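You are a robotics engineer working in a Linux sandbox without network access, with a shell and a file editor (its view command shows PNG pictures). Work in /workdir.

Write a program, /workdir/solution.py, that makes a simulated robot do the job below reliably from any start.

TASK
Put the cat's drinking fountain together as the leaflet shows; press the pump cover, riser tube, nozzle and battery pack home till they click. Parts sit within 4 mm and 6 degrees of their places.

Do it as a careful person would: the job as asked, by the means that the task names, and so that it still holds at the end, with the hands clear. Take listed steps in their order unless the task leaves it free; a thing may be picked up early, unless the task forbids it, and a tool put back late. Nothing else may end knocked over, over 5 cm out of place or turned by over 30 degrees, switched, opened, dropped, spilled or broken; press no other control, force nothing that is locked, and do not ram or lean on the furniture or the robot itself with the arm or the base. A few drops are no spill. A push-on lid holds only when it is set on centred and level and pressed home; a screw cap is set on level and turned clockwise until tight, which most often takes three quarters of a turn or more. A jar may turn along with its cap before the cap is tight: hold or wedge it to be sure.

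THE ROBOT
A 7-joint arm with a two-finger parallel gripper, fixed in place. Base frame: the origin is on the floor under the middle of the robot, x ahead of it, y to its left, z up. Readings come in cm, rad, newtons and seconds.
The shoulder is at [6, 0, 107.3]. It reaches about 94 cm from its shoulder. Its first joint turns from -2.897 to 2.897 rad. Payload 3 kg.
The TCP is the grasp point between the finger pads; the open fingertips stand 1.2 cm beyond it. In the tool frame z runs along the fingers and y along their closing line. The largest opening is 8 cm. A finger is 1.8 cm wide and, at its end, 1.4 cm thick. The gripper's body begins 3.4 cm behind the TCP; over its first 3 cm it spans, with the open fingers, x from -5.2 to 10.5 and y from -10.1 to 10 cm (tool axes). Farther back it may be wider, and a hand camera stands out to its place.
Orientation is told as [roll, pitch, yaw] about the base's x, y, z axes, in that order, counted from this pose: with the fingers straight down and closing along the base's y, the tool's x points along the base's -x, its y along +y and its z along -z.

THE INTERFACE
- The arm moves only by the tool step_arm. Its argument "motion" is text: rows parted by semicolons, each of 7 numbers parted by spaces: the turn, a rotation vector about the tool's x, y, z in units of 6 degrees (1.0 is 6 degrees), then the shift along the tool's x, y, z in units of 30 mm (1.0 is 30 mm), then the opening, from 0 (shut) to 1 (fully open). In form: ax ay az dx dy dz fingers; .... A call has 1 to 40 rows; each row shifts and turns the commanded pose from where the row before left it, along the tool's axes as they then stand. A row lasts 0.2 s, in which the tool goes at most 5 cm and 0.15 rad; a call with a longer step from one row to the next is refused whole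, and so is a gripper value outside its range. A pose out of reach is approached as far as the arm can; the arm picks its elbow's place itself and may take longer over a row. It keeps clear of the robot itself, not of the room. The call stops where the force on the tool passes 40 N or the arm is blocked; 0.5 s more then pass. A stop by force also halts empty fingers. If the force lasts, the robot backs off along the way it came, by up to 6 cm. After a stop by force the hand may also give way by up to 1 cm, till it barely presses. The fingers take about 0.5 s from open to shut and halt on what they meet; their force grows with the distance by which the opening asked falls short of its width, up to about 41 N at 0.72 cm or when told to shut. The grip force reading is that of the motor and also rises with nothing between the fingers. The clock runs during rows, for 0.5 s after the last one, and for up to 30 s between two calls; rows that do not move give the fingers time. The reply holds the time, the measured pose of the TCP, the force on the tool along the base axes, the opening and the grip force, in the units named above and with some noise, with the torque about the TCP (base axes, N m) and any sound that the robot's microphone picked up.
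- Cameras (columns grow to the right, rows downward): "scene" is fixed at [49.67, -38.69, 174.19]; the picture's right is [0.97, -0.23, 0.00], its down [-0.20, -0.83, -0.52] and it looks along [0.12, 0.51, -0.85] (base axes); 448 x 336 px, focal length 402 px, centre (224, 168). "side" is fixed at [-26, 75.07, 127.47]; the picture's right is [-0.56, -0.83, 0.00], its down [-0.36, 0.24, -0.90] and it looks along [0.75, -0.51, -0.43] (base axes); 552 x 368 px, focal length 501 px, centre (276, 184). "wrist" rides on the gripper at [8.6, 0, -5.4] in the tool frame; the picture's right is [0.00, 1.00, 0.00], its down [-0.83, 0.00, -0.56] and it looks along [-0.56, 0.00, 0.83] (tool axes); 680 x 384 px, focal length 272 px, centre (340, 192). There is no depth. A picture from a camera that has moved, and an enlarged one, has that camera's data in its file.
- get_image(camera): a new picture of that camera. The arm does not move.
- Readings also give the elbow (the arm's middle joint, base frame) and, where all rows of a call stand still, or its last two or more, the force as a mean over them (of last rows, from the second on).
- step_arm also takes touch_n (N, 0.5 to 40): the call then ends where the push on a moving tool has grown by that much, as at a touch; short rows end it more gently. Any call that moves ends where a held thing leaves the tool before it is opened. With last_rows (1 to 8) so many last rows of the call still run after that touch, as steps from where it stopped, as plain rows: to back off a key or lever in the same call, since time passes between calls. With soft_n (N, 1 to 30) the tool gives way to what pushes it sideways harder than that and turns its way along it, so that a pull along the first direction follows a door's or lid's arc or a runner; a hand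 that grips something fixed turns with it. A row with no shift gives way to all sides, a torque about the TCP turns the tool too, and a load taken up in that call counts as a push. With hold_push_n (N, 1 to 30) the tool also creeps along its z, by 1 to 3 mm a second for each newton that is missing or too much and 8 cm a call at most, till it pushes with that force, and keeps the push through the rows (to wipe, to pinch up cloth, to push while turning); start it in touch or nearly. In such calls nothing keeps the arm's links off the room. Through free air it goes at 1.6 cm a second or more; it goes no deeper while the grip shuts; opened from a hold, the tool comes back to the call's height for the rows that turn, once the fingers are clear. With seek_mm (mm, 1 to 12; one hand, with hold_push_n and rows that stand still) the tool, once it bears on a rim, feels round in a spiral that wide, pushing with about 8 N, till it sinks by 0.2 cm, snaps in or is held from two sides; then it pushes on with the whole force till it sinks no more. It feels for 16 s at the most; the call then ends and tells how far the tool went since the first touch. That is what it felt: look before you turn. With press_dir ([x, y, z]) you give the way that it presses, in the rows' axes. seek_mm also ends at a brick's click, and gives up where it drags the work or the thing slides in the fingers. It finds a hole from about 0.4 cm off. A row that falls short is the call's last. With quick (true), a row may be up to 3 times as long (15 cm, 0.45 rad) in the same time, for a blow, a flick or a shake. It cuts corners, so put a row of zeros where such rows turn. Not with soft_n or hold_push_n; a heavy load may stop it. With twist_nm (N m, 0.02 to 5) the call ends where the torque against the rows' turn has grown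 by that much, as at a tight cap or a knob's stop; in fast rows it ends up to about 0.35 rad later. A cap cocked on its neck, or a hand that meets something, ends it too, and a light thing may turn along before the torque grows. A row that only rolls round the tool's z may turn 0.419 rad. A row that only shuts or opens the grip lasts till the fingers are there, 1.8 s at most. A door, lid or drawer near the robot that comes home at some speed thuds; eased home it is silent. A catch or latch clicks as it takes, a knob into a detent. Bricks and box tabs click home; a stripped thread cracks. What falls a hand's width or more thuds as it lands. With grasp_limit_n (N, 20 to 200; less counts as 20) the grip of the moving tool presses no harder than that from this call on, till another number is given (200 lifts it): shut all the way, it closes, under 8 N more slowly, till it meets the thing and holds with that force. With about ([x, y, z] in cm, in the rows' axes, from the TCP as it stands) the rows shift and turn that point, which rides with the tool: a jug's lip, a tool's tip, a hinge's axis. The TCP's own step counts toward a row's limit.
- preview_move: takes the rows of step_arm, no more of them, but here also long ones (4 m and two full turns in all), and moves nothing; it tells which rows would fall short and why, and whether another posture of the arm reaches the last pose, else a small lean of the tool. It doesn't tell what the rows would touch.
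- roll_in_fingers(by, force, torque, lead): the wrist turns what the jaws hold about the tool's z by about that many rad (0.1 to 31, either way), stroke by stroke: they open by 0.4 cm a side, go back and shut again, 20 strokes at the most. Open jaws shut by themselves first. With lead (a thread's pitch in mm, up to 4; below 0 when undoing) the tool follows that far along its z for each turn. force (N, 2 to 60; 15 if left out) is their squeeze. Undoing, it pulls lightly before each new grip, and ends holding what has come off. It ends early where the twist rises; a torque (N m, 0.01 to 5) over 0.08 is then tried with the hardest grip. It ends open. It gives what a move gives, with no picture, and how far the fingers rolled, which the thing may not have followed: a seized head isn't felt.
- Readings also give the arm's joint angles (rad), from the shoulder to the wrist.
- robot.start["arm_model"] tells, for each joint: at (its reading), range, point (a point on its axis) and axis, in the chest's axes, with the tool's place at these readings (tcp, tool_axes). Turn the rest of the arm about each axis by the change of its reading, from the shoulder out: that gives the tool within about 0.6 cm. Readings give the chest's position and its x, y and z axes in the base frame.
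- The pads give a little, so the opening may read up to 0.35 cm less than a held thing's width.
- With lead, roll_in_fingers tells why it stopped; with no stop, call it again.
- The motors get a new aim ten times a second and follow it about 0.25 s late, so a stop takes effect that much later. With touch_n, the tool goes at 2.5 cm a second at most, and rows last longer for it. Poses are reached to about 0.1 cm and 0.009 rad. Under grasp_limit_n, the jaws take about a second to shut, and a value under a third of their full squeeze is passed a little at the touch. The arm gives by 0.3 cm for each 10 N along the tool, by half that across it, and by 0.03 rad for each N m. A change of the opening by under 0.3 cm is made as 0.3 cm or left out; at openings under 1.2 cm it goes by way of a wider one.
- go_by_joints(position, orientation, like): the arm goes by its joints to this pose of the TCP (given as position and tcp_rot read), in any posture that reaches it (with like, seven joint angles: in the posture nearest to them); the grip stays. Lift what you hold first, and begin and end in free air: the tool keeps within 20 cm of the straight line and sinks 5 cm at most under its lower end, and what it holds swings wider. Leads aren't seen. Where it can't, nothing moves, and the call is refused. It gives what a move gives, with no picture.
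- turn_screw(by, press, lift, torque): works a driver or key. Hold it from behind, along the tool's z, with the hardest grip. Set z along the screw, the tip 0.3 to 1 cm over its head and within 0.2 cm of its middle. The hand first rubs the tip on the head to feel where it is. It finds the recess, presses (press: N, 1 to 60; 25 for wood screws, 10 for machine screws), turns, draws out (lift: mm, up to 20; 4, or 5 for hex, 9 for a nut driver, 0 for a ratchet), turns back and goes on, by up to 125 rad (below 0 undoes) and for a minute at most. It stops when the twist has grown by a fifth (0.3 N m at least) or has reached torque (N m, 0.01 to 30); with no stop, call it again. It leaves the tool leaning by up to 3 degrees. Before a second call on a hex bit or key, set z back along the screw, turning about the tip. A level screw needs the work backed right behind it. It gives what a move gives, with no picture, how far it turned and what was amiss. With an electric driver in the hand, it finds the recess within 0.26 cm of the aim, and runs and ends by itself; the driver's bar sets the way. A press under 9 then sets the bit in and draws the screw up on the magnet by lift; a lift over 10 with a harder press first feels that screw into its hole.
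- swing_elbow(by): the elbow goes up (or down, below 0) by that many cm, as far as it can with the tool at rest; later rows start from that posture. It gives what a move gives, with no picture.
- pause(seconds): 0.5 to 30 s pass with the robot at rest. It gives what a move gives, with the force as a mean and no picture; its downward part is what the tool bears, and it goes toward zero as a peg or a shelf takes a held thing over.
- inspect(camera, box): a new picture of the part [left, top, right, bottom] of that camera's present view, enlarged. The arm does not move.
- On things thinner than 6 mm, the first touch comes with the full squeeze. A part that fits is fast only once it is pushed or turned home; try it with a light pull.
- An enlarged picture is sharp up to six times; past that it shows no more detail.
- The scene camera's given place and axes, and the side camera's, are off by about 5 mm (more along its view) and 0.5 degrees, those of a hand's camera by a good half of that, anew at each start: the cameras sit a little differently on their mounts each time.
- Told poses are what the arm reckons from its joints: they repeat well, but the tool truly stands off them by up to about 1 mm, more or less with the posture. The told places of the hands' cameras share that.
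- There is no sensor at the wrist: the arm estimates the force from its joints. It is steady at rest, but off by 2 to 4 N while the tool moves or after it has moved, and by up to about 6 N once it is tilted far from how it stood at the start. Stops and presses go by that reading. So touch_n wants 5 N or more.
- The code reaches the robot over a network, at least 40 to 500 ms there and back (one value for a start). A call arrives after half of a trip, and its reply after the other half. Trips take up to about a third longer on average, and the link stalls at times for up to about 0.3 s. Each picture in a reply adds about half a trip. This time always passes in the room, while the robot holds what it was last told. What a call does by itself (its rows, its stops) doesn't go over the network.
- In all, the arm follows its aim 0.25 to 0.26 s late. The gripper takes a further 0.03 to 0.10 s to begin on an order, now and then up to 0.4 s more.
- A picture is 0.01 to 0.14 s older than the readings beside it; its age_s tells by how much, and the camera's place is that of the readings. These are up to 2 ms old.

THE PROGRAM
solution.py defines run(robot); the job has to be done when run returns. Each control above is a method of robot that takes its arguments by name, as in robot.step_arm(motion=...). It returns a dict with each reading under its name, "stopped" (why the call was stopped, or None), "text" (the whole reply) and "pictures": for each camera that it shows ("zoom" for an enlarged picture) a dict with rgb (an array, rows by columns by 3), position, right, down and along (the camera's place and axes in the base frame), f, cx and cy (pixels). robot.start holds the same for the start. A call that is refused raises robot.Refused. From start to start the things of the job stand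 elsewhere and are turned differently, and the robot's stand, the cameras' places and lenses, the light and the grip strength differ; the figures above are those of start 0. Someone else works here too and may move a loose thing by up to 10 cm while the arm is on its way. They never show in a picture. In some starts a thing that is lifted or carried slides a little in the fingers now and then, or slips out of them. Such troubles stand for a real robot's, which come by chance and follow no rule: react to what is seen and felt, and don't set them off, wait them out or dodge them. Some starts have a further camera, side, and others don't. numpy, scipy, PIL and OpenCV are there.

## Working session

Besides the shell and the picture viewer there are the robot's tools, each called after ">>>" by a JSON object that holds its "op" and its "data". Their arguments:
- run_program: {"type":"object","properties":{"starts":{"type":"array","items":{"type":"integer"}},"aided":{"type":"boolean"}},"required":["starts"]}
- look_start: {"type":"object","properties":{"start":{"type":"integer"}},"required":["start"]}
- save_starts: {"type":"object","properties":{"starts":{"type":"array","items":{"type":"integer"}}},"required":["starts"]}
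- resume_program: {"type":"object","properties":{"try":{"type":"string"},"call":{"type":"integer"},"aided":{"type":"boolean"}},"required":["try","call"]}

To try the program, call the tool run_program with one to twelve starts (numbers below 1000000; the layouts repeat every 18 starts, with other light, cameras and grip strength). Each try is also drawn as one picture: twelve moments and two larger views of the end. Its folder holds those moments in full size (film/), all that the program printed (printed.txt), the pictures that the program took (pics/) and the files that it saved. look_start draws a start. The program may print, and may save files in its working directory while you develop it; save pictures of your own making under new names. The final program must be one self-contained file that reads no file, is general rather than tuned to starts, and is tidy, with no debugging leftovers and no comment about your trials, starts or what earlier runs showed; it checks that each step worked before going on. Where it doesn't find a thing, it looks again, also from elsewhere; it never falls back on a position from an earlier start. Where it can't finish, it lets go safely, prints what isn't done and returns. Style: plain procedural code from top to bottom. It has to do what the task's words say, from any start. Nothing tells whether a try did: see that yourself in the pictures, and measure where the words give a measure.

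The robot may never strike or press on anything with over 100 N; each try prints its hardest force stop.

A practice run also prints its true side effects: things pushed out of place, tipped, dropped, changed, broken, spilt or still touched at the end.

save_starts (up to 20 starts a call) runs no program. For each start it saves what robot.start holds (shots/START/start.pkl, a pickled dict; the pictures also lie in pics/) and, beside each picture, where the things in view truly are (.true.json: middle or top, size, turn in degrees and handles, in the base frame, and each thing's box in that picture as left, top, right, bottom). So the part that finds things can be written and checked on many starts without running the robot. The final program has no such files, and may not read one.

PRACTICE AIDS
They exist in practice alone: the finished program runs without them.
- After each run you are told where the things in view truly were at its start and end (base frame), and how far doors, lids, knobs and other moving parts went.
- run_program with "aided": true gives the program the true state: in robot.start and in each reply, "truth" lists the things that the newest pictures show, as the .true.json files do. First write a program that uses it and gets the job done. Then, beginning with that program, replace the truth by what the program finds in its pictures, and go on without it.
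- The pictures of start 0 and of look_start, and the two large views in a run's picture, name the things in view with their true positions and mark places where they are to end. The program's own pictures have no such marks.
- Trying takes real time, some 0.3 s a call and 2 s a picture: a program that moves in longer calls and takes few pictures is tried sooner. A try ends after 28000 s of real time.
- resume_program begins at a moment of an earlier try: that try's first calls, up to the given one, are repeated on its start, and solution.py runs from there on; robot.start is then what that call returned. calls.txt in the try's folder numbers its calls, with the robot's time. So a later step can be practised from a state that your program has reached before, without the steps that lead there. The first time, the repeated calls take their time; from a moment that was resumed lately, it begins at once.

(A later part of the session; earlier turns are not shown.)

```bash
cd /workdir && cat src/h_job.py
```

```text
# ---------------------------------------------------------------- picking up and putting down

def grip_at(tip, yaw, lean, place=(0, 0)):
    """The hand with its pads centred over a place and the lowest corner of its fingertips at a height."""
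    T = hand_at((*place, tip + 0.9 * np.cos(lean) + 0.75 * abs(np.sin(lean))), yaw, lean)
    return T @ pose((0, 0, -0.3))


def rest_for(kind, hold):
    """How a part so held can be set on the table with the hand clear of it: standing if it can be, else lying."""
    leans = np.arange(-1.5, 1.0, 0.02)
    hands = pose(np.zeros((len(leans), 3)), leans[:, None] * (0, -1, 0)) @ DOWN
    parts = hands @ hold
    floor, tilts = lowest(kind, parts), np.arccos(np.clip(parts[:, 2, 2], -1, 1))
    middles = apply(parts, centre_of(kind)[None])[:, 0]
    lying = middles[:, 2] - floor + 0.5 * tilts + 3 * np.maximum(tilts - 1.6, 0) + 0.05 * abs(leans)
    costs = np.where(tilts < (0.13 if kind in ('impeller', 'riser', 'battery') else 0.5), tilts, 10 + lying)
    costs += 100 * np.maximum(floor + 0.55 - apply(hands, box_points(HAND_BOXES, 99))[..., 2].min(1), 0)
    costs += 100 * np.maximum(floor - 0.05 - apply(hands, box_points(fingers(2), 99))[..., 2].min(1), 0)
    best = costs.argmin()
    if tilts[best] < 0.04:
        return pose(turn=heading(parts[best, :3, 0]) * UP)
    return shifted(parts[best], -np.r_[middles[best, :2], floor[best]])


def grips_on_fallen(thing, onward):
    """Ways to hold a part that has fallen over: those that let it be turned upward, or those that only move it."""
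    kind, T = thing.kind, thing.pose
    floor, length = lowest(kind, T), 2 * centre_of(kind)[2]
    waist, width = WAISTS[kind]
    upturned = tilt_of(T) > 2.6
    closing = T[:3, 1] if upturned else np.cross(UP, T[:3, 2])
    width = 2.0 if kind == 'battery' and abs(closing @ T[:3, 1]) < 0.7 else width
    if upturned:
        ways = [(length - waist, 0, 0, width)] if kind == 'battery' else [(waist, k * np.pi / 6, 0, width) for k in range(6)]
    elif onward:
        ways = [(waist, 0, 0, width)]
    else:
        ways = [(along, 0, skew, width) for along in (length / 2 + np.array([0, -1.5, 1.5]) if kind in LYING else [waist])
                for skew in np.arange(-7, 8) * 0.15 if abs(skew) < (1.1 if kind == 'riser' else 0.35)]
        ways += [(length / 2, np.pi / 2, 0, length)] if kind == 'battery' else []
    leans = np.arange(-1.35, 0.9, 0.1) if onward else (0, -0.25, 0.25, -0.5, -0.7)
    lifts, grips = (0, 0.4, 0.8) if width > 4.2 else (0, 0.4), []
    for along, side, skew, across in ways:
        point = apply(T, along * UP[None])[0]
        for flip, lean, lift in product((0, np.pi), leans, lifts):
            tip = max(floor + 0.14, point[2] + 0.3 - 0.9 * np.cos(lean) - 0.75 * abs(np.sin(lean))) + lift
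            grip = inv(T) @ grip_at(tip, heading(closing) + np.pi / 2 + side + skew + flip, lean, point[:2])
            cost = 3 * lift + 3 * abs(skew) + (abs(lean - 0.25) if onward else 2 * abs(lean) + 0.3 * abs(along - length / 2))
            tilt = tilt_of(rest_for(kind, inv(grip))) if onward else 0
            if tilt < tilt_of(T) - 0.7:
                grips.append((grip, (across + 1.8 * abs(np.sin(skew))) / np.cos(skew) + 1.7, across, cost + 8 * tilt))
    return grips


def grips_for(thing, onward):
    """Ways to hold a part as (hand pose in its frame, opening, width, cost).

    Those that lead onward let a standing part be fitted and a fallen one be stood up; the others only move it.
    """
    kind = thing.kind
    if tilt_of(thing.pose) > FALLEN and kind in WAISTS:
        return grips_on_fallen(thing, onward)
    tip, width = GRIPS[kind][0 if onward else 1]
    yaws = np.linspace(0, 2 * np.pi, {'battery': 2, 'riser': 12}.get(kind, 24), endpoint=False)
    leans = (0, 0.15, -0.15, 0.3, -0.3, 0.45, -0.45, -0.6, -0.75)
    if onward:
        leans = leans[:7] if kind in ('basket', 'filter', 'dish', 'flower') else leans[:5] if kind == 'battery' else (0,)
    return [(grip_at(tip, yaw, lean), width + 1.5, width, 4 * abs(lean) + 10 * abs(thing.pose[2, :3] @ level(yaw + np.pi / 2)))
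            for yaw, lean in product(yaws, leans)]


def seat_of(thing):
    """The pose in which a part belongs, on the part that takes it as that was last measured."""
    mate, height, entry = STEPS[thing.kind]
    T = named(mate).pose
    if thing.kind == 'filter':
        place = apply(T, POCKETS)[sum(other.fitted for other in job.things if other.kind == 'filter')]
    else:
        place = apply(T, (job.table + height + entry - T[2, 3]) * UP[None])[0]
    return pose((*place[:2], job.table + height), heading(named('holder').pose[:3, 0]) * UP)


def seatings(thing, grip, maps):
    """The turns in which a part so held may go onto its seat: the hand's poses, the turns and their costs.

    The riser has twelve flats, which have to be in line with those in the basket's hub.
    """
    count, first = {'basket': (3, 0), 'battery': (2, 0), 'riser': (12, 0.5)}.get(thing.kind, (24, 0))
    turns = pose(np.zeros((count, 3)), (np.arange(count)[:, None] + first) * 2 * np.pi / count * UP)
    seat, entry = seat_of(thing), STEPS[thing.kind][2]
    hands = seat @ turns @ grip
    short = np.maximum(0.15 - headroom(maps[0], hands, HAND).min(1), 0)
    costs = risk(maps, shifted(hands, short[:, None] * UP)) + np.where(short < 1.1, 2.5 * short, np.inf)
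    costs += strain(shifted(hands, (entry + 3) * UP))
    if thing.kind == 'filter':
        askew = abs(hands[:, :3, 1] @ level(heading(seat[:3, 3] - named('basket').pose[:3, 3])))
        costs += np.where(askew < 0.3, 2 * askew, np.inf)
    for index in np.flatnonzero(np.isfinite(costs)) if thing.kind in ('filter', 'battery') else ():
        eye = (hands[index] @ job.mount)[:3, 3] + (entry + 1) * UP
        costs[index] += 2 * hidden(apply(seat, ring(2.0, entry + 1)), eye, others_than(thing)).mean()
    return hands, turns, costs


def out_of_sight(thing, hand):
    """The share of a part that other things hide from the camera of a hand at this pose."""
    points = apply(thing.pose, SHAPES[thing.kind][0].points[::10])
    return hidden(points, (hand @ job.mount)[:3, 3], others_than(thing)).mean()


def choose_grip(thing, onward):
    """The best grip on a part that keeps the hand clear of everything and the part in view, or None."""
    grips, maps = grips_for(thing, onward), relief(thing)
    if not grips:
        return None
    hands = thing.pose @ np.array([grip[0] for grip in grips])
    openings = np.minimum([grip[1] for grip in grips], 8)
    costs = np.array([grip[3] for grip in grips]) + job.random.uniform(0, 0.7 * thing.mishaps, len(grips))
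    for opening in set(openings):
        costs[openings == opening] += risk(maps, hands[openings == opening], opening)
    order = np.argsort(costs)
    costs[order[40:]] = np.inf
    for index in order[:40][np.isfinite(costs[order[:40]])]:
        costs[index] += 4 * out_of_sight(thing, shifted(hands[index], 5 * UP))
        if onward and tilt_of(thing.pose) < FALLEN:
            costs[index] += seatings(thing, grips[index][0], maps)[2].min()
    best = cheapest(hands, costs, 5)
    return None if best is None else grips[best][:3]


def find_flats():
    """Grip the standing riser afresh in small turns till the pads lie on two of its flats, where it is thinner."""
    step = 0.105 * np.sign(hand_values(job.aim)[6] - 0.785)
    widest = job.width
    for _ in range(10):
        set_fingers(2.0)
        send([job.aim @ pose(turn=step * UP)])
        if set_fingers(0) is None:
            if job.width < widest - 0.025:
                return
            widest = max(widest, job.width)


def pick(thing, grip, opening, width):
    """Look at a part once more from just above it and take it. Returns False if it lies the other way round."""
    before = thing.pose
    job.opening = min(opening, 8)
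    travel(shifted(before @ grip, 5 * UP))
    if out_of_sight(thing, job.tool) < 0.5 and not measure(thing, 0.8):
        thing.pose, thing.last_seen = None, middle_of(thing)
        raise RuntimeError('it is no longer where it was')
    if (thing.pose[:3, 2] @ before[:3, 2]) < 0.9:
        return False
    goal = thing.pose @ grip
    move(shifted(goal, 3 * UP))
    if lower(goal, 0.5, 7) > 0.3:
        raise RuntimeError('the hand met something on its way down')
    set_fingers(FOAM_OPENING if thing.kind == 'sleeve' else 0)
    job.opening = min(job.opening, job.width)       # dented foam would not follow the fingers outward
    slack = 1.1 if thing.kind == 'sleeve' or opening > width + 2 else 0.5
    if not gripping(width) or abs(job.width - (width - 0.15)) > slack:
        raise RuntimeError('the fingers missed it')
    hold = inv(job.tool) @ thing.pose
    swing = np.cross(hold[:3, 2], (0, 1, 0))
    if width < 6:
        hold = pose(turn=-np.arcsin(hold[1, 2]) * swing / norm(swing)) @ hold
    hold[1, 3] -= apply(hold, centre_of(thing.kind)[None])[0, 1]
    job.held, job.hold, thing.width = thing, hold, width
    if thing.kind == 'riser' and tilt_of(thing.pose) < 0.1:
        find_flats()
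    return True


def measure_hold(more=np.zeros((0, 3))):
    """Measure how the part now sits in the fingers. Returns the picture, which also shows the further points, or None."""
    kind = job.held.kind
    turning = TURNING.get(kind, 0) if abs(job.hold[2, 2]) > 0.85 else 0.1
    squash = np.diag([1, job.width / job.held.width if kind == 'sleeve' else 1, 1, 1])
    for wide in (1, 3):
        pic = picture(np.vstack([around(kind, job.tool @ job.hold, 0.7 * wide), more]))
        reach, spread = np.array([(0.5, 0.1, 0.7, 0.02, 0.2), (0.2, 0.05, 0.2, 0.01, 0.06)]) * wide
        T, quality = fit([pic], SHAPES[kind], pic.tool @ squash @ job.hold, (*reach, turning), (),
                         pic.tool @ pose((0, 0, 0.6)), (*spread, turning))
        if quality > 0.28:
            hold = inv(pic.tool @ squash) @ T
            job.hold = pose(hold[:3, 3], turn_of(hold))
            return pic
    return None


def let_go():
    """Open the fingers a little, then lift the hand straight off the part."""
    thing, job.held = job.held, None
    thing.pose = job.tool @ job.hold
    set_fingers(max(job.width + 1.3, thing.width + 1))
    rise(2.5, 1.0)
    rise(4)


def bare(points):
    """Whether each point has been seen to be bare table."""
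    return np.any([share(view, view.table, points[..., None, :]) > 0 for view in job.views], 0)


def put_down():
    """Set the held part on a free spot of the table, standing if the grip allows it."""
    thing = job.held
    maps, radius, rest = relief(thing), LOOKS[thing.kind][2], rest_for(thing.kind, job.hold)
    spots = np.array([on_table(r, job.toward + a) for r in np.arange(34, 68, 3.0) for a in np.arange(-1.5, 1.5, 3.5 / r)])
    rings = spots[:, None] + np.vstack([ring(r, 0, 16) for r in np.arange(0.5, radius + 3, 1.0)])
    free = (maps[1][lookup(maps[1], cells(rings))].max(1) == 0) & (bare(rings[:, -16:]).mean(1) > 0.9)
    spots = spots[free & (norm(spots - named('bowl').pose[:3, 3], axis=1) > 20)]
    spots = spots[np.argsort(norm(spots - job.tool[:3, 3], axis=1))]
    places = np.array([pose(spot, (bearing(spot) + turn) * UP) @ rest for spot in spots[::1 + len(spots) // 40]
                       for turn in np.arange(12) * np.pi / 6]).reshape(-1, 4, 4)
    if not len(places):
        raise RuntimeError('there is no free spot on the table')
    hands = places @ inv(job.hold)
    costs = risk(maps, hands, thing.width + 1.5) + 0.02 * norm(places[:, :3, 3] - job.tool[:3, 3], axis=1)
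    for grip, opening, _, _ in sorted(grips_for(SimpleNamespace(kind=thing.kind, pose=rest), True), key=lambda g: g[3])[:1]:
        costs += np.minimum(risk(maps, shifted(places @ grip, 0.5 * UP), opening), 10)
    facing = (hands[:, :2, 2] * level(heading((hands[:, :3, 3] - job.shoulder).T))[:, :2]).sum(1)
    costs += np.where(hands[:, 2, 2] > -0.6, 2 * (1 + facing), 0)
    costs += 4 * np.maximum(abs(heading((places[:, :3, 3] - job.shoulder).T)) - 1.6, 0)
    best = cheapest(hands, costs, 4)
    if best is None:
        raise RuntimeError('no free spot on the table can be reached')
    travel(shifted(hands[best], 3 * UP), feeling=True)
    measured = measure_hold() is not None
    goal = places[best] @ inv(job.hold)
    lower(shifted(goal, 1.0 * UP), 0.5)
    lower(shifted(goal, (-0.25 if measured else -1.5) * UP), 0.15)
    let_go()
    thing.pose, thing.astray = places[best], not measured or tilt_of(rest) > 0


# ---------------------------------------------------------------- fitting the parts

def measure_seat(thing, grip):
    """Measure the seat of a part so wide that it will hide it, from where the hand is going to hold the part."""
    mate = named(STEPS[thing.kind][0])
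    hands, _, costs = seatings(thing, grip, relief(thing))
    travel(shifted(hands[costs.argmin()], (STEPS[thing.kind][2] + 2.5) * UP))
    pic = picture(around(mate.kind, mate.pose, 1))
    T, quality = fit([pic], SHAPES[mate.kind], mate.pose, (0.5, 0.5, 0, 0, 0, TURNING.get(mate.kind, 0)), others_than(mate))
    if quality < 0.3:
        raise RuntimeError('its seat is not where it was')
    mate.pose = T


def line_up(thing, turn, height, aside):
    """Hold the part over its seat, measuring both in one picture, till they are in line."""
    mate = named(STEPS[thing.kind][0])
    for _ in range(3):
        pic = measure_hold(apply(seat_of(thing), ring(2.6, STEPS[thing.kind][2])))
        if pic is None or tilt_of(pic.tool @ job.hold) > 0.25:
            raise RuntimeError('it is not in the fingers as it should be')
        others = others_than(mate) + [(SHAPES[thing.kind], pic.tool @ job.hold)]
        turning = TURNING.get(mate.kind, 0)
        if thing.kind not in WIDE:
            T, quality = fit([pic], SHAPES[mate.kind], mate.pose, (0.4, 0.4, 0, 0, 0, turning), others,
                             spread=(0.1, 0.1, 0, 0, 0, turning))
            if quality < 0.26:
                raise RuntimeError('its seat is not where it was')
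            if quality > 0.4:
                mate.pose = T
        goal = shifted(seat_of(thing) @ turn @ inv(job.hold), aside)
        off = (goal @ job.hold - pic.tool @ job.hold)[:2, 3]
        there = norm(off) < 0.12 and norm(turn_of(inv(goal) @ pic.tool)) < 0.02
        move(shifted(goal, height * UP), 1.0)
        if there:
            break
    return goal


def work_down(goal):
    """Ease a part that has caught on the riser past the catch, rocking and twisting it under a firm push."""
    heights = []
    while job.tool[2, 3] > goal[2, 3] + 0.3 and len(heights) < 14:
        heights.append(job.tool[2, 3])
        if len(heights) > 4 and heights[-5] < heights[-1] + 0.1:
            break
        pressed = shifted(goal, max(heights[-1] - goal[2, 3] - min(0.45 + 0.15 * len(heights), 0.9), 0) * UP)
        pivot = pose((pressed @ job.hold)[:3, 3] + UP)
        turns = (*0.04 * level(len(heights) + np.arange(5) * np.pi / 2), (-1) ** len(heights) * 0.5 * UP, 0 * UP)
        way = [job.aim, pressed] + [pivot @ pose(turn=turn) @ inv(pivot) @ pressed for turn in turns]
        send([T for a, b in zip(way, way[1:]) for T in between(a, b, 0.3, 0.08)] + [pressed] * 2)
        check_hold()
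        if job.force[2] < 7:
            lower(goal, 0.2)
    ease_off()


def bring_home(thing, seated):
    """Lower the held part onto its seat, feeling for the way in, and press it till it clicks if it is one that does.

    Returns False if it found no way in and has to be lifted again.
    """
    kind = thing.kind
    floor = max(0.12 - headroom(relief(thing)[0], seated, HAND).min(), 0.05)
    enough = seated[2, 3] + max(floor + 0.25, CLICKS.get(kind, 0))
    lower(shifted(seated, floor * UP), 0.2)
    if kind in ('basket', 'flower'):
        if job.tool[2, 3] > seated[2, 3] + STEPS[kind][2] - 0.25:
            return False
        work_down(shifted(seated, floor * UP))
        return True
    if job.tool[2, 3] > enough and floor < 0.1:
        push(10, seek_mm=3)
        ease_off()
    if job.tool[2, 3] > enough:
        return False
    if kind in CLICKS:
        for force in (12, 17, 22, 26, 30, 30, 30):
            if not job.clicked:
                push(force)
        ease_off()
    return True


def insert(thing):
    """Carry the held part to its seat, bring it home and let it go."""
    hands, turns, costs = seatings(thing, inv(job.hold), relief(thing))
    entry = STEPS[thing.kind][2]
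    best = cheapest(hands, costs, entry + 2)
    if best is None:
        raise RuntimeError('its seat cannot be reached with this grip')
    travel(shifted(hands[best], (entry + 1.5) * UP), feeling=True)
    job.clicked = False
    for aside in np.vstack([np.zeros((2, 3)), ring(0.15, 0, 6)[[0, 3, 1, 4, 2, 5]]]):
        seated = line_up(thing, turns[best], entry + 0.8, aside)
        if bring_home(thing, seated):
            let_go()
            thing.pose = seat_of(thing) @ turns[best]
            return
        rise(entry + 0.8 + seated[2, 3] - job.tool[2, 3], 1.0)
    raise RuntimeError('it would not go in')


def upright_on_seat(thing):
    """The pose on its seat that a part would have in its present turn."""
    return pose(seat_of(thing)[:3, 3], heading(thing.pose[:3, 0]) * UP)


def note_if_home(thing):
    """Count a part as fitted if it has been measured on its seat and, if it is one that clicks, has clicked."""
    seat = upright_on_seat(thing)
    miss = thing.pose[:3, 3] - seat[:3, 3]
    if norm(miss[:2]) < 0.35 and abs(miss[2]) < 0.35 and tilt_of(thing.pose) < 0.09 and (job.clicked or thing.kind not in CLICKS):
        thing.pose, thing.fitted = shifted(seat, miss * (1, 1, 0)), True
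    return thing.fitted


def check_seated(thing):
    """Look whether the part that was just let go sits on its seat, and note exactly where."""
    set_fingers(8)
    pic = picture(around(thing.kind, thing.pose, 1.5))
    shape, others, turning = SHAPES[thing.kind], others_than(thing), TURNING.get(thing.kind, 0)
    thing.pose, quality = fit([pic], shape, thing.pose, (0.4, 0.4, 0.6, 0.1, 0.1, turning), others,
                              spread=(0.2, 0.2, 0.2, 0.03, 0.03, turning))
    if quality < 0.3 or not note_if_home(thing):
        raise RuntimeError('it does not seem to sit home')
    thing.pose = fit([pic], shape, thing.pose, (0.2, 0.2, 0, 0, 0, turning), others)[0]


def advance(thing):
    """Bring a part that has been found one stage nearer to its seat: move it, stand it up, fit it or push it home."""
    miss = thing.pose[:3, 3] - seat_of(thing)[:3, 3]
    entered = norm(miss[:2]) < 0.5 and miss[2] < STEPS[thing.kind][2] - 0.2 and tilt_of(thing.pose) < 0.2
    fallen = tilt_of(thing.pose) > FALLEN
    onward = choose_grip(thing, True)
    grip = onward or choose_grip(thing, False)
    if grip is None:
        raise RuntimeError('the hand cannot get at it')
    if onward and thing.kind in WIDE and not entered:
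        measure_seat(thing, grip[0])
    if not pick(thing, *grip):
        return
    if entered:
        seat = upright_on_seat(thing)
        bring_home(thing, seat @ inv(job.hold))
        let_go()
        thing.pose = seat
        check_seated(thing)
    elif onward and not fallen:
        rise(2.5, 1.0)
        insert(thing)
        check_seated(thing)
    else:
        rise(2.5, 1.0)
        rise(4)
        measure_hold()
        put_down()


def put_aside():
    if job.held:
        rise(5, 1.5)
        put_down()


def set_down_here():
    if job.held:
        lower(shifted(job.aim, (job.table + 1.5 - job.aim[2, 3]) * UP), 0.4)
        let_go()


def draw_back():
    job.held = None
    set_fingers(job.width + 1)
    rise(5, 1.5)


def get_clear():
    """After a mishap: put down what the hand still holds, on a free spot or else right below, and lift the hand."""
    for step in (put_aside, set_down_here, draw_back):
        try:
            step()
        except Exception as trouble:
            print('While getting clear: %s.' % trouble)


def fit_part(thing):
    """Get one part onto its seat, trying afresh after a mishap. Returns whether it is fitted."""
    job.clicked, troubles = False, ['']
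    while not thing.fitted and len(troubles) < 15:
        try:
            job.opening = 8
            if troubles[-1]:
                check_bowl()
            if not locate(thing):
                raise RuntimeError('it is not to be found')
            thing.astray = False
            if not note_if_home(thing):
                advance(thing)
            troubles.append('')
        except Exception as trouble:
            print('The %s: %s.' % (thing.kind, trouble))
            troubles.append(str(trouble))
            get_clear()
            thing.mishaps, thing.astray = thing.mishaps + 1, True
        if troubles.count('it is not to be found') == 2 or troubles.count('the hand cannot get at it') == 4:
            break
    return thing.fitted


def begin(robot):
    job.robot, job.offset, job.mount_error, job.clicked = robot, np.eye(4), np.eye(4), False
    note(robot.start)
    job.aim, job.opening, job.held, job.hold = job.tool, 8, None, None
    job.mount = inv(job.tool) @ camera_of(robot.start['pictures']['wrist'])
    job.shoulder = np.add(robot.start['chest position'], robot.start['arm_model']['point'][0])
    job.table, job.leaflet, job.views, job.random = 74.0, None, [], np.random.default_rng(0)
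    kinds = ['bowl', 'holder', 'block'] + [kind for kind in STEPS for _ in range(3 if kind == 'filter' else 1)]
    job.things = [SimpleNamespace(kind=kind, pose=None, last_seen=None, fitted=kind in ('bowl', 'holder'), seen=False,
                                  astray=False, mishaps=0) for kind in kinds]
    scene = camera_of(robot.start['pictures']['scene'])
    job.middle = scene[:3, 3] + scene[:3, 2] * (job.table - scene[2, 3]) / scene[2, 2]
    job.toward = bearing(job.middle)


def get_bearings():
    """Find the bowl and the leaflet and calibrate the camera, starting over if that goes wrong."""
    for _ in range(3):
        try:
            find_bowl()
            if job.leaflet is None:
                find_leaflet()
            calibrate()
            return
        except RuntimeError as trouble:
            print('Looking again: %s.' % trouble)
    raise RuntimeError('the bowl and the leaflet could not be measured')


def run(robot):
    begin(robot)
    parts = [thing for thing in job.things if thing.kind in STEPS]
    try:
        get_bearings()
        survey()
        for thing in parts:
            if not fit_part(thing):
                break
        rise(8)
    except Exception as trouble:
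        print('Stopped: %s.' % trouble)
    left = [thing.kind for thing in parts if not thing.fitted]
    print('Not fitted: %s.' % ', '.join(left) if left else 'The fountain is put together.')
```

```bash
cd /workdir && cat src/d_vision.py src/e_find.py; cat dbg.py build.py
```

```text
# ---------------------------------------------------------------- measuring in pictures

def project(pic, points):
    local = (points - pic.pose[:3, 3]) @ pic.pose[:3, :3]
    return pic.centre + pic.f * local[..., :2] / np.maximum(local[..., 2:], 0.1)


def in_frame(pic, pixels, border=2):
    return ((pixels > border) & (pixels < pic.size - 1 - border)).all(-1)


def lookup(image, pixels):
    columns = np.clip(pixels[..., 0] + 0.5, 0, image.shape[1] - 1).astype(int)
    rows = np.clip(pixels[..., 1] + 0.5, 0, image.shape[0] - 1).astype(int)
    return rows, columns


def find_edges(pic):
    """Add the picture's edge points and, for 12 edge directions, the distance to the nearest one."""
    image = cv2.GaussianBlur(pic.rgb.astype(np.float32), (0, 0), 1.1)
    brightness = 8 * (cv2.GaussianBlur(image, (0, 0), 8) + 30)
    gx, gy = cv2.Sobel(image, -1, 1, 0) / brightness, cv2.Sobel(image, -1, 0, 1) / brightness
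    strongest = (gx ** 2 + gy ** 2).argmax(2)[..., None]
    gx, gy = (np.take_along_axis(g, strongest, 2)[..., 0] for g in (gx, gy))
    size = np.hypot(gx, gy)
    floor = 2e4 * max(0.005, 2.5 * np.median(size))
    rows, columns = np.nonzero(cv2.Canny(np.int16(gx * 2e4), np.int16(gy * 2e4), floor, 1.7 * floor, L2gradient=True))
    normals = np.stack([gx[rows, columns], gy[rows, columns]], -1) / size[rows, columns, None]
    points = np.stack([columns, rows], -1).astype(float)
    before, peak, after = (map_coordinates(size, (points + s * normals).T[::-1], order=1) for s in (-1, 0, 1))
    points += normals * np.clip((after - before) / np.maximum(4 * peak - 2 * before - 2 * after, 1e-9), -0.7, 0.7)[:, None]
    angles = np.arctan2(normals[:, 0], -normals[:, 1])
    pic.edges = cKDTree(np.c_[points, 5 * np.cos(2 * angles), 5 * np.sin(2 * angles)])
    pic.distance = np.zeros((12,) + size.shape, np.float16)
    for k in range(12):
        clear = np.ones(size.shape, np.uint8)
        alike = np.cos(2 * (angles - k * np.pi / 12)) > 0.8
        clear[rows[alike], columns[alike]] = 0
        pic.distance[k] = np.minimum(cv2.distanceTransform(clear, cv2.DIST_L2, 5), 200)


def fingers(width):
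    """Boxes round the two fingers, as pairs of corners in the tool's frame."""
    steps = ((-0.03, 1.5, -0.7, 1.2), (0.25, 2.1, -1.6, -0.7), (0.6, 2.8, -3.6, -1.6))
    return np.sort([((-1, side * (width / 2 + near), low), (1, side * (width / 2 + far), high))
                    for side in (-1, 1) for near, far, low, high in steps], axis=1)


def hidden(points, eye, things):
    """Which of these points the things, given as (shape, pose), hide from the eye."""
    covered = np.zeros(len(points), bool)
    for shape, T in things:
        start = apply(inv(T), points)
        ray = apply(inv(T), eye[None]) - start + 1e-9
        for piece in (piece for piece in shape if piece.low is not None):
            ends = (piece.low - start) / ray, (piece.high - start) / ray
            enter, leave = np.maximum(np.minimum(*ends).max(1), 0), np.minimum(np.maximum(*ends).min(1), 1)
            met = np.flatnonzero(enter < leave)
            if piece.section is None:
                covered[met] = True
                continue
            steps = np.linspace(enter[met], leave[met], 60, axis=1)[..., None]
            along = start[met, None] + steps * ray[met, None] - piece.at
            cells = np.stack([np.hypot(along[..., 0], along[..., 1]) * 50, along[..., 2] * 50 + 2], -1)
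            covered[met] |= piece.section[lookup(piece.section, cells)].any(1)
    return covered


def outline(eye, shape, T, others=()):
    """The edge and silhouette points of a shape that show from the eye, with their tangents."""
    points, tangents = [], []
    for piece in shape:
        local = apply(inv(T), eye[None])[0]
        if piece.rounding:
            core = piece.points - piece.rounding * piece.outward
            out = np.cross(piece.tangents, local - core)
            out /= norm(out, axis=1, keepdims=True)
            facing = (out * piece.outward).sum(1, keepdims=True)
            points.append((core + piece.rounding * np.sign(facing) * out)[abs(facing[:, 0]) > 1])
            tangents.append(piece.tangents[abs(facing[:, 0]) > 1])
            continue
        points.append(piece.points)
        tangents.append(piece.tangents)
        if len(piece.walls):
            local -= piece.at
            r, z, outward, upward = piece.walls.T
            cosine = (r + outward * (local[2] - z) / upward) / max(np.hypot(*local[:2]), 1e-6)
            for side in (-1, 1):
                out = level(heading(local) + side * np.arccos(np.clip(cosine, -1, 1)))
                points.append((r[:, None] * out + z[:, None] * UP + piece.at)[abs(cosine) < 0.95])
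                tangents.append((outward[:, None] * out + upward[:, None] * UP)[abs(cosine) < 0.95])
    points, tangents = np.vstack(points), np.vstack(tangents)
    seen = ~hidden(apply(T, points), eye, [(shape, T), *others])
    return points[seen], tangents[seen]


def visible(pic, points, others):
    return in_frame(pic, project(pic, points)) & ~hidden(points, pic.pose[:3, 3], [pic.fingers, *others])


def shown(pic, shape, T, others=()):
    """The part of a shape's outline that lies in the picture, clear of the fingers."""
    points, tangents = outline(pic.pose[:3, 3], shape, T, others)
    seen = visible(pic, apply(T, points), ())
    return points[seen], tangents[seen]


def draw(pic, points, tangents, poses):
    """Where these edge points fall in the picture for each pose, and the direction of the edge there."""
    pixels = project(pic, apply(poses, points))
    step = project(pic, apply(poses, points + 0.01 * tangents)) - pixels
    return pixels, np.arctan2(step[..., 1], step[..., 0])


def match(pic, points, tangents, poses, blur):
    """For each pose, the share of the edge points that lie within about blur pixels of a like edge."""
    shares = []
    for some in np.array_split(poses, 1 + len(poses) // 2000):
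        pixels, angles = draw(pic, points, tangents, some)
        distance = pic.distance[(np.round(angles * 12 / np.pi).astype(int) % 12, *lookup(pic.rgb, pixels))]
        shares.append((in_frame(pic, pixels) / (1 + (np.float32(distance) / blur) ** 2)).mean(-1))
    return np.concatenate(shares)


def search(score, reach, count=1500):
    """The values within about +-reach that score best: tried all over, then ever closer round the best."""
    random = np.random.default_rng(0)
    trials = random.uniform(-1, 1, (count, len(reach))) * reach
    trials[0] = 0
    for size in (0.25, 0.1, 0.04, 0.02):
        best = trials[np.argsort(-score(trials, size))[:30]]
        trials = np.vstack([best, np.repeat(best, 30, 0) + random.normal(size=(900, len(reach))) * reach * size * 0.6])
    return best[0]


def outlines(pics, shape, T, others, most=None):
    """The shape's outline in each picture that shows enough of it, as (picture, points, tangents)."""
    views = []
    for pic in pics:
        points, tangents = shown(pic, shape, T, others)
        if len(points) >= 12 and pic.edges.n:
            few = np.random.default_rng(0).permutation(len(points))[:most]
            views.append((pic, points[few], tangents[few]))
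    return views


def fit(pics, shape, T, reach, others=(), frame=None, spread=None):
    """Move a shape from the pose T till its outline lies on the edges in these pictures.

    reach bounds the shift and turn along the frame's axes; spread is how far they are likely to go.
    Returns the pose and the share of the outline that was found, or 0 if too little of it shows.
    """
    frame = pose(T[:3, 3]) if frame is None else frame
    reach = np.array(reach, float)
    spread = np.maximum(reach if spread is None else spread, 1e-5)
    rest = inv(frame) @ T

    def poses(q):
        return frame @ pose(q[..., :3], q[..., 3:]) @ rest

    views = outlines(pics, shape, T, others, 160)
    if not views:
        return T, 0.0
    pixels = project(views[0][0], apply(poses(np.vstack([np.zeros(6), np.diag(reach)])), views[0][1]))
    sweep = 0.6 * norm(norm(pixels - pixels[0], axis=-1).mean(1))
    q = search(lambda q, size: sum(match(*view, poses(q), max(1.2, 0.4 * size * sweep)) for view in views), reach)
    views = outlines(pics, shape, poses(q), others)
    if not views:
        return T, 0.0
    for scale in (2.5, 2.0, 1.5, 1.2, 1.0, 1.0, 1.0):
        stiffness, pull, found = np.diag(spread ** -2.0), -q / spread ** 2, []
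        for pic, points, tangents in views:
            pixels, angles = draw(pic, points, tangents, poses(q + np.vstack([np.zeros(6), 1e-4 * np.eye(6)])))
            normals = np.stack([-np.sin(angles[0]), np.cos(angles[0])], -1)
            gap, index = pic.edges.query(np.c_[pixels[0], 5 * np.cos(2 * angles[0]), 5 * np.sin(2 * angles[0])])
            errors = ((pic.edges.data[index, :2] - pixels[0]) * normals).sum(1)
            found.append((gap < 2 + 1.5 * scale) / (1 + (errors / scale) ** 2))
            weights = found[-1] ** 2 * 30 / len(points)
            slopes = ((pixels[1:] - pixels[0]) * normals).sum(2) / 1e-4
            stiffness, pull = stiffness + slopes * weights @ slopes.T, pull + slopes @ (weights * errors)
        q = q + np.linalg.solve(stiffness, pull)
    return poses(q), np.concatenate(found).mean()


# ---------------------------------------------------------------- finding things on the table

def on_plane(pic, pixels, z):
    rays = np.c_[(pixels - pic.centre) / pic.f, np.ones(len(pixels))] @ pic.pose[:3, :3].T
    return pic.pose[:3, 3] + rays * (z - pic.pose[2, 3]) / np.minimum(rays[:, 2:], -0.05)


def corners(low, high):
    return np.where(np.indices((2, 2, 2)).reshape(3, -1).T, high, low)


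def blank(pic, points):
    """Leave out of the search the part of the picture that these points enclose."""
    hull = cv2.convexHull(np.int32(np.clip(project(pic, points), -1e4, 1e4)))
    pic.clear &= cv2.fillConvexPoly(np.zeros(pic.clear.shape, np.uint8), hull, 1) == 0


def find_colours(pic):
    """Add a mask for each colour, judged against the table's own colour round about."""
    pic.clear = np.ones(pic.rgb.shape[:2], bool)
    for low, high in fingers(pic.width):
        blank(pic, apply(pic.tool, corners(low - 0.1, high + 0.1)))
    image = np.log(cv2.GaussianBlur(pic.rgb.astype(np.float32), (0, 0), 0.8) + 8)
    red, green, blue = cv2.split(cv2.GaussianBlur(image, (0, 0), 1.0))
    light = image.mean(2)
    contrast = cv2.GaussianBlur(np.hypot(*np.gradient(light)), (0, 0), 1.5)
    tone = np.dstack([red - green, blue - green, light, contrast])
    places = on_plane(pic, np.indices(light.shape)[::-1].reshape(2, -1).T, job.table).reshape(*light.shape, 3)
    near = norm(places - job.middle, axis=2)
    plain = pic.clear & (contrast < 0.02) & (abs(tone[..., :2]).max(2) < 0.2)
    tone[..., :3] -= np.median(tone[plain & (near <= np.quantile(near[plain], 0.4))], 0)[:3]
    for _ in range(4):
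        weight = np.float32(plain & (abs(tone[..., :2]).max(2) < 0.04) & (abs(tone[..., 2]) < 0.17))
        sums = cv2.GaussianBlur(np.dstack([tone[..., :3] * weight[..., None], weight])[::8, ::8], (0, 0), 7)
        tone[..., :3] -= cv2.resize(sums[..., :3] / (sums[..., 3:] + 0.02), light.shape[::-1])
    pic.masks = {colour: (cv2.inRange(tone, *np.array(ranges, float).T.copy()) > 0) & pic.clear & (near < 75)
                 for colour, ranges in COLOURS.items()}


def share(pic, mask, points):
    """The share of these points (along the last axis but one) that the mask covers in the picture."""
    pixels = project(pic, points)
    return (mask[lookup(mask, pixels)] & in_frame(pic, pixels)).mean(-1)


def spot(pic, kind):
    """The places where a thing of this kind seems to rest on the table, as (score, pose)."""
    colour, face, radius = LOOKS[kind]
    mask, rest = pic.masks[colour] & pic.clear, LYING.get(kind, np.eye(4))
    points, tangents = outline(60 * UP, SHAPES[kind][:1], rest)
    few = np.random.default_rng(0).permutation(len(points))[:64]
    step = 0.45 if radius > 7 else 0.25
    marks = on_plane(pic, np.argwhere(mask)[:, ::-1], job.table + face[0, 2])
    marks = np.unique(np.round(marks[:, :2] / step) @ [1, 1j]) * step
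    marks = np.c_[marks.real, marks.imag, np.full(len(marks), job.table + face[0, 2])]
    turns = {'riser': np.arange(0, 6.28, 0.1), 'battery': np.arange(0, 3.14, 0.1), 'block': np.arange(0, 1.57, 0.15)}
    scores, poses = [], []
    for turn in turns.get(kind, [0]):
        turned = pose(turn=turn * UP)
        places = np.vstack([marks - point for point in apply(turned, face)[[0, 3, 7] if kind == 'bowl' else [0]]])
        for point in apply(turned, face)[[3, 5, 8]] if kind in turns else ():
            places = places[share(pic, mask, places[:, None] + point) > 0]
        coloured = share(pic, mask, places[:, None] + apply(turned, face))
        places, coloured = places[coloured > 0.55], coloured[coloured > 0.55]
        beside = apply(turned, patch(3, 1.9, 0)) if kind == 'riser' else ring(radius + 1.8, 0, 16)
        around = share(pic, pic.masks['table'], places[:, None] + beside)
        kept = around > (0.55 if kind in ('impeller', 'riser') else 0.1)
        poses.append(pose(places[kept]) @ turned @ rest)
        scores.append(match(pic, points[few], tangents[few], poses[-1], 1.6) * coloured[kept] * (0.7 + 0.3 * around[kept]))
    scores, poses, found = np.concatenate(scores), np.concatenate(poses), []
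    while len(scores) and scores.max() > 0.25 and len(found) < 6:
        best = poses[scores.argmax()]
        found.append((scores.max(), best))
        apart = norm((poses @ inv(rest))[:, :3, 3] - (best @ inv(rest))[:3, 3], axis=1) > 1.5 * radius
        scores, poses = scores[apart], poses[apart]
    return found


def leaflet_points(across, upward):
    return np.array([(x * LEAFLET.half, s * LEAFLET.run, s * LEAFLET.height) for x in across for s in upward])


def leaflet_in(pics, near):
    """The leaflet's pose near a place, where its print covers the table and bare table borders it, and a score."""
    frame = pose(near, (bearing(near) - np.pi / 2) * UP)
    inside = leaflet_points(np.linspace(-0.98, 0.98, 15), (0.015, 0.05, 0.15, 0.3))
    outside = np.vstack([leaflet_points(np.linspace(-1, 1, 21), (0,)) - (0, 0.6, 0),
                         leaflet_points(np.linspace(-1, 1, 11), (0,)) - (0, 2.5, 0),
                         leaflet_points((-1.2, -1.1, -1.03, 1.03, 1.1, 1.2), (0.01, 0.08, 0.16, 0.25))])
    maps = [cv2.GaussianBlur(pic.clear * (1 - 2 * np.float32(pic.masks['grey'])), (0, 0), 1.5) for pic in pics]

    def poses(q):
        return frame @ pose(q * (1, 1, 0), q[..., 2:] * UP)

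    def score(q, size):
        total = 0
        for pic, printed in zip(pics, maps):
            for sign, points in ((1, inside), (-1, outside)):
                pixels = project(pic, apply(poses(q), points))
                total = total + sign * (printed[lookup(printed, pixels)] * in_frame(pic, pixels)).mean(-1)
        return total

    best = search(score, np.array([26, 16, 0.9]), 16000)
    return poses(best), score(best, 0) / len(pics)


# ---- development logging
import pickle as _pk, time as _tm, traceback as _tb
_N={'cat fountain bowl':'bowl','fountain pump':'pump','impeller':'impeller','pump cover':'cover','foam sleeve':'sleeve','riser tube':'riser','filter basket':'basket','carbon filter':'filter','steel drinking dish':'dish','flower spout':'flower','nozzle':'nozzle','battery pack':'battery','small drying block':'block','fountain leaflet':'leaflet'}
_L=[];_P=[];_S=dict(truth=None,calls=0,stack=[])
def _log(*a): _L.append('%4d %6.1f '%(_S['calls'],_S.get('t',0))+' '*len(_S['stack'])+' '.join(np.array2string(x,precision=2,suppress_small=True,max_line_width=200) if isinstance(x,np.ndarray) else str(x) for x in a))
class _Rob:
    def __init__(s,r): s.r=r;s.start=r.start;s.Refused=r.Refused
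    def __getattr__(s,n):
        def f(**k):
            _S['calls']+=1
            try: r=getattr(s.r,n)(**k)
            except s.r.Refused as e: _log('REFUSED',n,str(e)[:200]);raise
            if r.get('truth') and n in('get_image','inspect'):
                _S['truth']=r['truth']
            if n=='step_arm':
                _S['t']=r['time']
                _log('step',k['motion'].count(';')+1,{a:b for a,b in k.items() if a not in('motion','press_dir')} or '',r['position'],r['tcp_rot'],'F',r['force'],'w',r['width'],r['finger_force'],r.get('heard') or '',(r['stopped'] or '')[:150],r['text'].replace('\n','|')[:260] if 'seek_mm' in k else '','Q',' '.join('%.1f'%v for v in r['joint angles']))
            if n in('go_by_joints','swing_elbow'): _log(n,r['position'],r['tcp_rot'],r['stopped'],'Q',r['joint angles'])
            if n=='preview_move' and 'fall short' in r['text']: _log('preview',r['text'][:260])
            return r
        return f
def _wrap(name):
    g=globals()[name]
    def f(*a,**k):
        _log('>'+name,*[x.kind for x in a if hasattr(x,'kind')]);_S['stack'].append(name)
        try: r=g(*a,**k)
        except RuntimeError as e: _log('!',e);raise
        except Exception as e: _log('!BUG',_tb.format_exc()[-600:].replace('\n','|'));print('BUG',repr(e));raise
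        finally: _S['stack'].pop()
        if name=='choose_grip': _log('grip',a[1],None if r is None else (hand_values(a[0].pose@r[0]).round(2).tolist(),r[1:]))
        if name=='calibrate': _log('cal',job.table,job.mount_error[:3,3],turn_of(job.mount_error)*1000,'offset',job.offset[:3,3],'bowl',named('bowl').pose[:3,3],np.degrees(turn_of(named('bowl').pose)[2]).round(1))
        if name=='survey': _log('stock',[(t.kind,None if t.pose is None else middle_of(t).round(1).tolist()[:2]) for t in job.things])
        if name in('measure','examine','hunt','bring_home'): _log('=',r)
        if name=='leaflet_in': _log('leaflet',r[0][:3,3],np.degrees(heading(r[0][:3,1])).round(),r[1])
        if name=='colour_peaks': _log('peaks',np.array(r))
        return r
    globals()[name]=f
for _n in WRAP: _wrap(_n)
_picture=picture
def picture(*a):
    p=_picture(*a);p.id=len(_P);p.truth=_S['truth']
    _P.append(dict(jpg=cv2.imencode('.png',p.rgb)[1],pose=p.pose,f=p.f,centre=p.centre,tool=p.tool,width=p.width,truth=p.truth,where='/'.join(_S['stack']),fits=[],table=job.table,middle=getattr(job,'middle',None),leaflet=job.leaflet,
        things=[(t.kind,t.pose,t.fitted) for t in job.things],held=job.held and job.held.kind,hold=job.hold,call=_S['calls']));return p
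_fit=fit
def fit(pic,shape,T,reach,others=(),frame=None,spread=None):
    R,q=_fit(pic,shape,T,reach,others,frame,spread)
    if 'pose_in' in _S['stack']: return R,q
    return _report(pic[-1],shape,T,R,q,reach,others,frame,spread)
_pose_in=pose_in
def pose_in(pics,thing,point,reach):
    R,q=_pose_in(pics,thing,point,reach);_P[pics[0].id]['examine']=(thing.kind,[p.id for p in pics],point,reach)
    for p in pics: _report(p,SHAPES[thing.kind],pose(point-centre_of(thing.kind)),R,q,reach,(),None,None,p is not pics[-1])
    return R,q
def _report(pic,shape,T,R,q,reach,others,frame,spread,quiet=False):
    kind=([k for k,v in SHAPES.items() if v[0] is shape[0]]+['fingers'])[0]
    err=''
    if pic.truth and kind in _N.values():
        h={'bowl':8.4,'block':1.6,'battery':6.2}.get(kind) or shape[0].outline[:,1].max()
        c=apply(R,np.array([[0,0,h/2]]))[0];t=[x for x in pic.truth if _N.get(x['name'])==kind]
        if t:
            t=min(t,key=lambda x:norm(x['centre']-c));tc=np.array(t['centre'])-(1.8*level(np.radians(t['yaw'])) if kind=='bowl' else 0)
            err='ERR %s tilt %.1f/%s'%(np.round(c-tc,2).tolist(),np.degrees(tilt_of(R)),t['tilt'])
    F=pic.tool if 'measure_hold' in _S['stack'] or kind=='fingers' else np.eye(4)
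    if not quiet: _log('fit#%d'%pic.id,kind,'q%.2f'%q,'d',F[:3,:3].T@(R-T)[:3,3],np.degrees(F[:3,:3].T@turn_of(R@inv(T))).round(1),err)
    _P[pic.id]['fits'].append(dict(kind=kind,n=len(shape),T0=T,T=R,q=q,reach=reach,frame=frame,spread=spread,others=[(([k for k,v in SHAPES.items() if v is s]+[None])[0],t) for s,t in others]))
    return R,q
_run=run
def run(robot):
    t=_tm.process_time()
    try: _run(_Rob(robot))
    except Exception: print(_tb.format_exc()[-1500:]);_log(_tb.format_exc())
    print('calls',_S['calls'],'pics',len(_P),'cpu %.0f'%(_tm.process_time()-t),'t',_S.get('t'))
    open('log.txt','w').write('\n'.join(_L)+'\n');_pk.dump(_P,open('pics.pkl','wb'))
import glob,sys,re
s=''.join(open(f).read() for f in sorted(glob.glob('/workdir/src/[a-z]_*.py')))
if 'final' not in sys.argv:
    for a in sys.argv[1:]: s+='\n\n'+open(a).read()
    names=[n for n in 'find_bowl calibrate survey locate measure choose_grip pick measure_hold put_down line_up insert press let_go check_seated advance get_clear overview check_bowl find_leaflet leaflet_in hunt examine pose_in colour_peaks confirm work_down bring_home find_flats measure_seat'.split() if 'def %s('%n in s]
    s+='\nWRAP=%r\n'%names+open('/workdir/dbg.py').read()
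open('/workdir/solution.py','w').write(s);compile(s,'s','exec');print(len(s.splitlines()),'lines')
```

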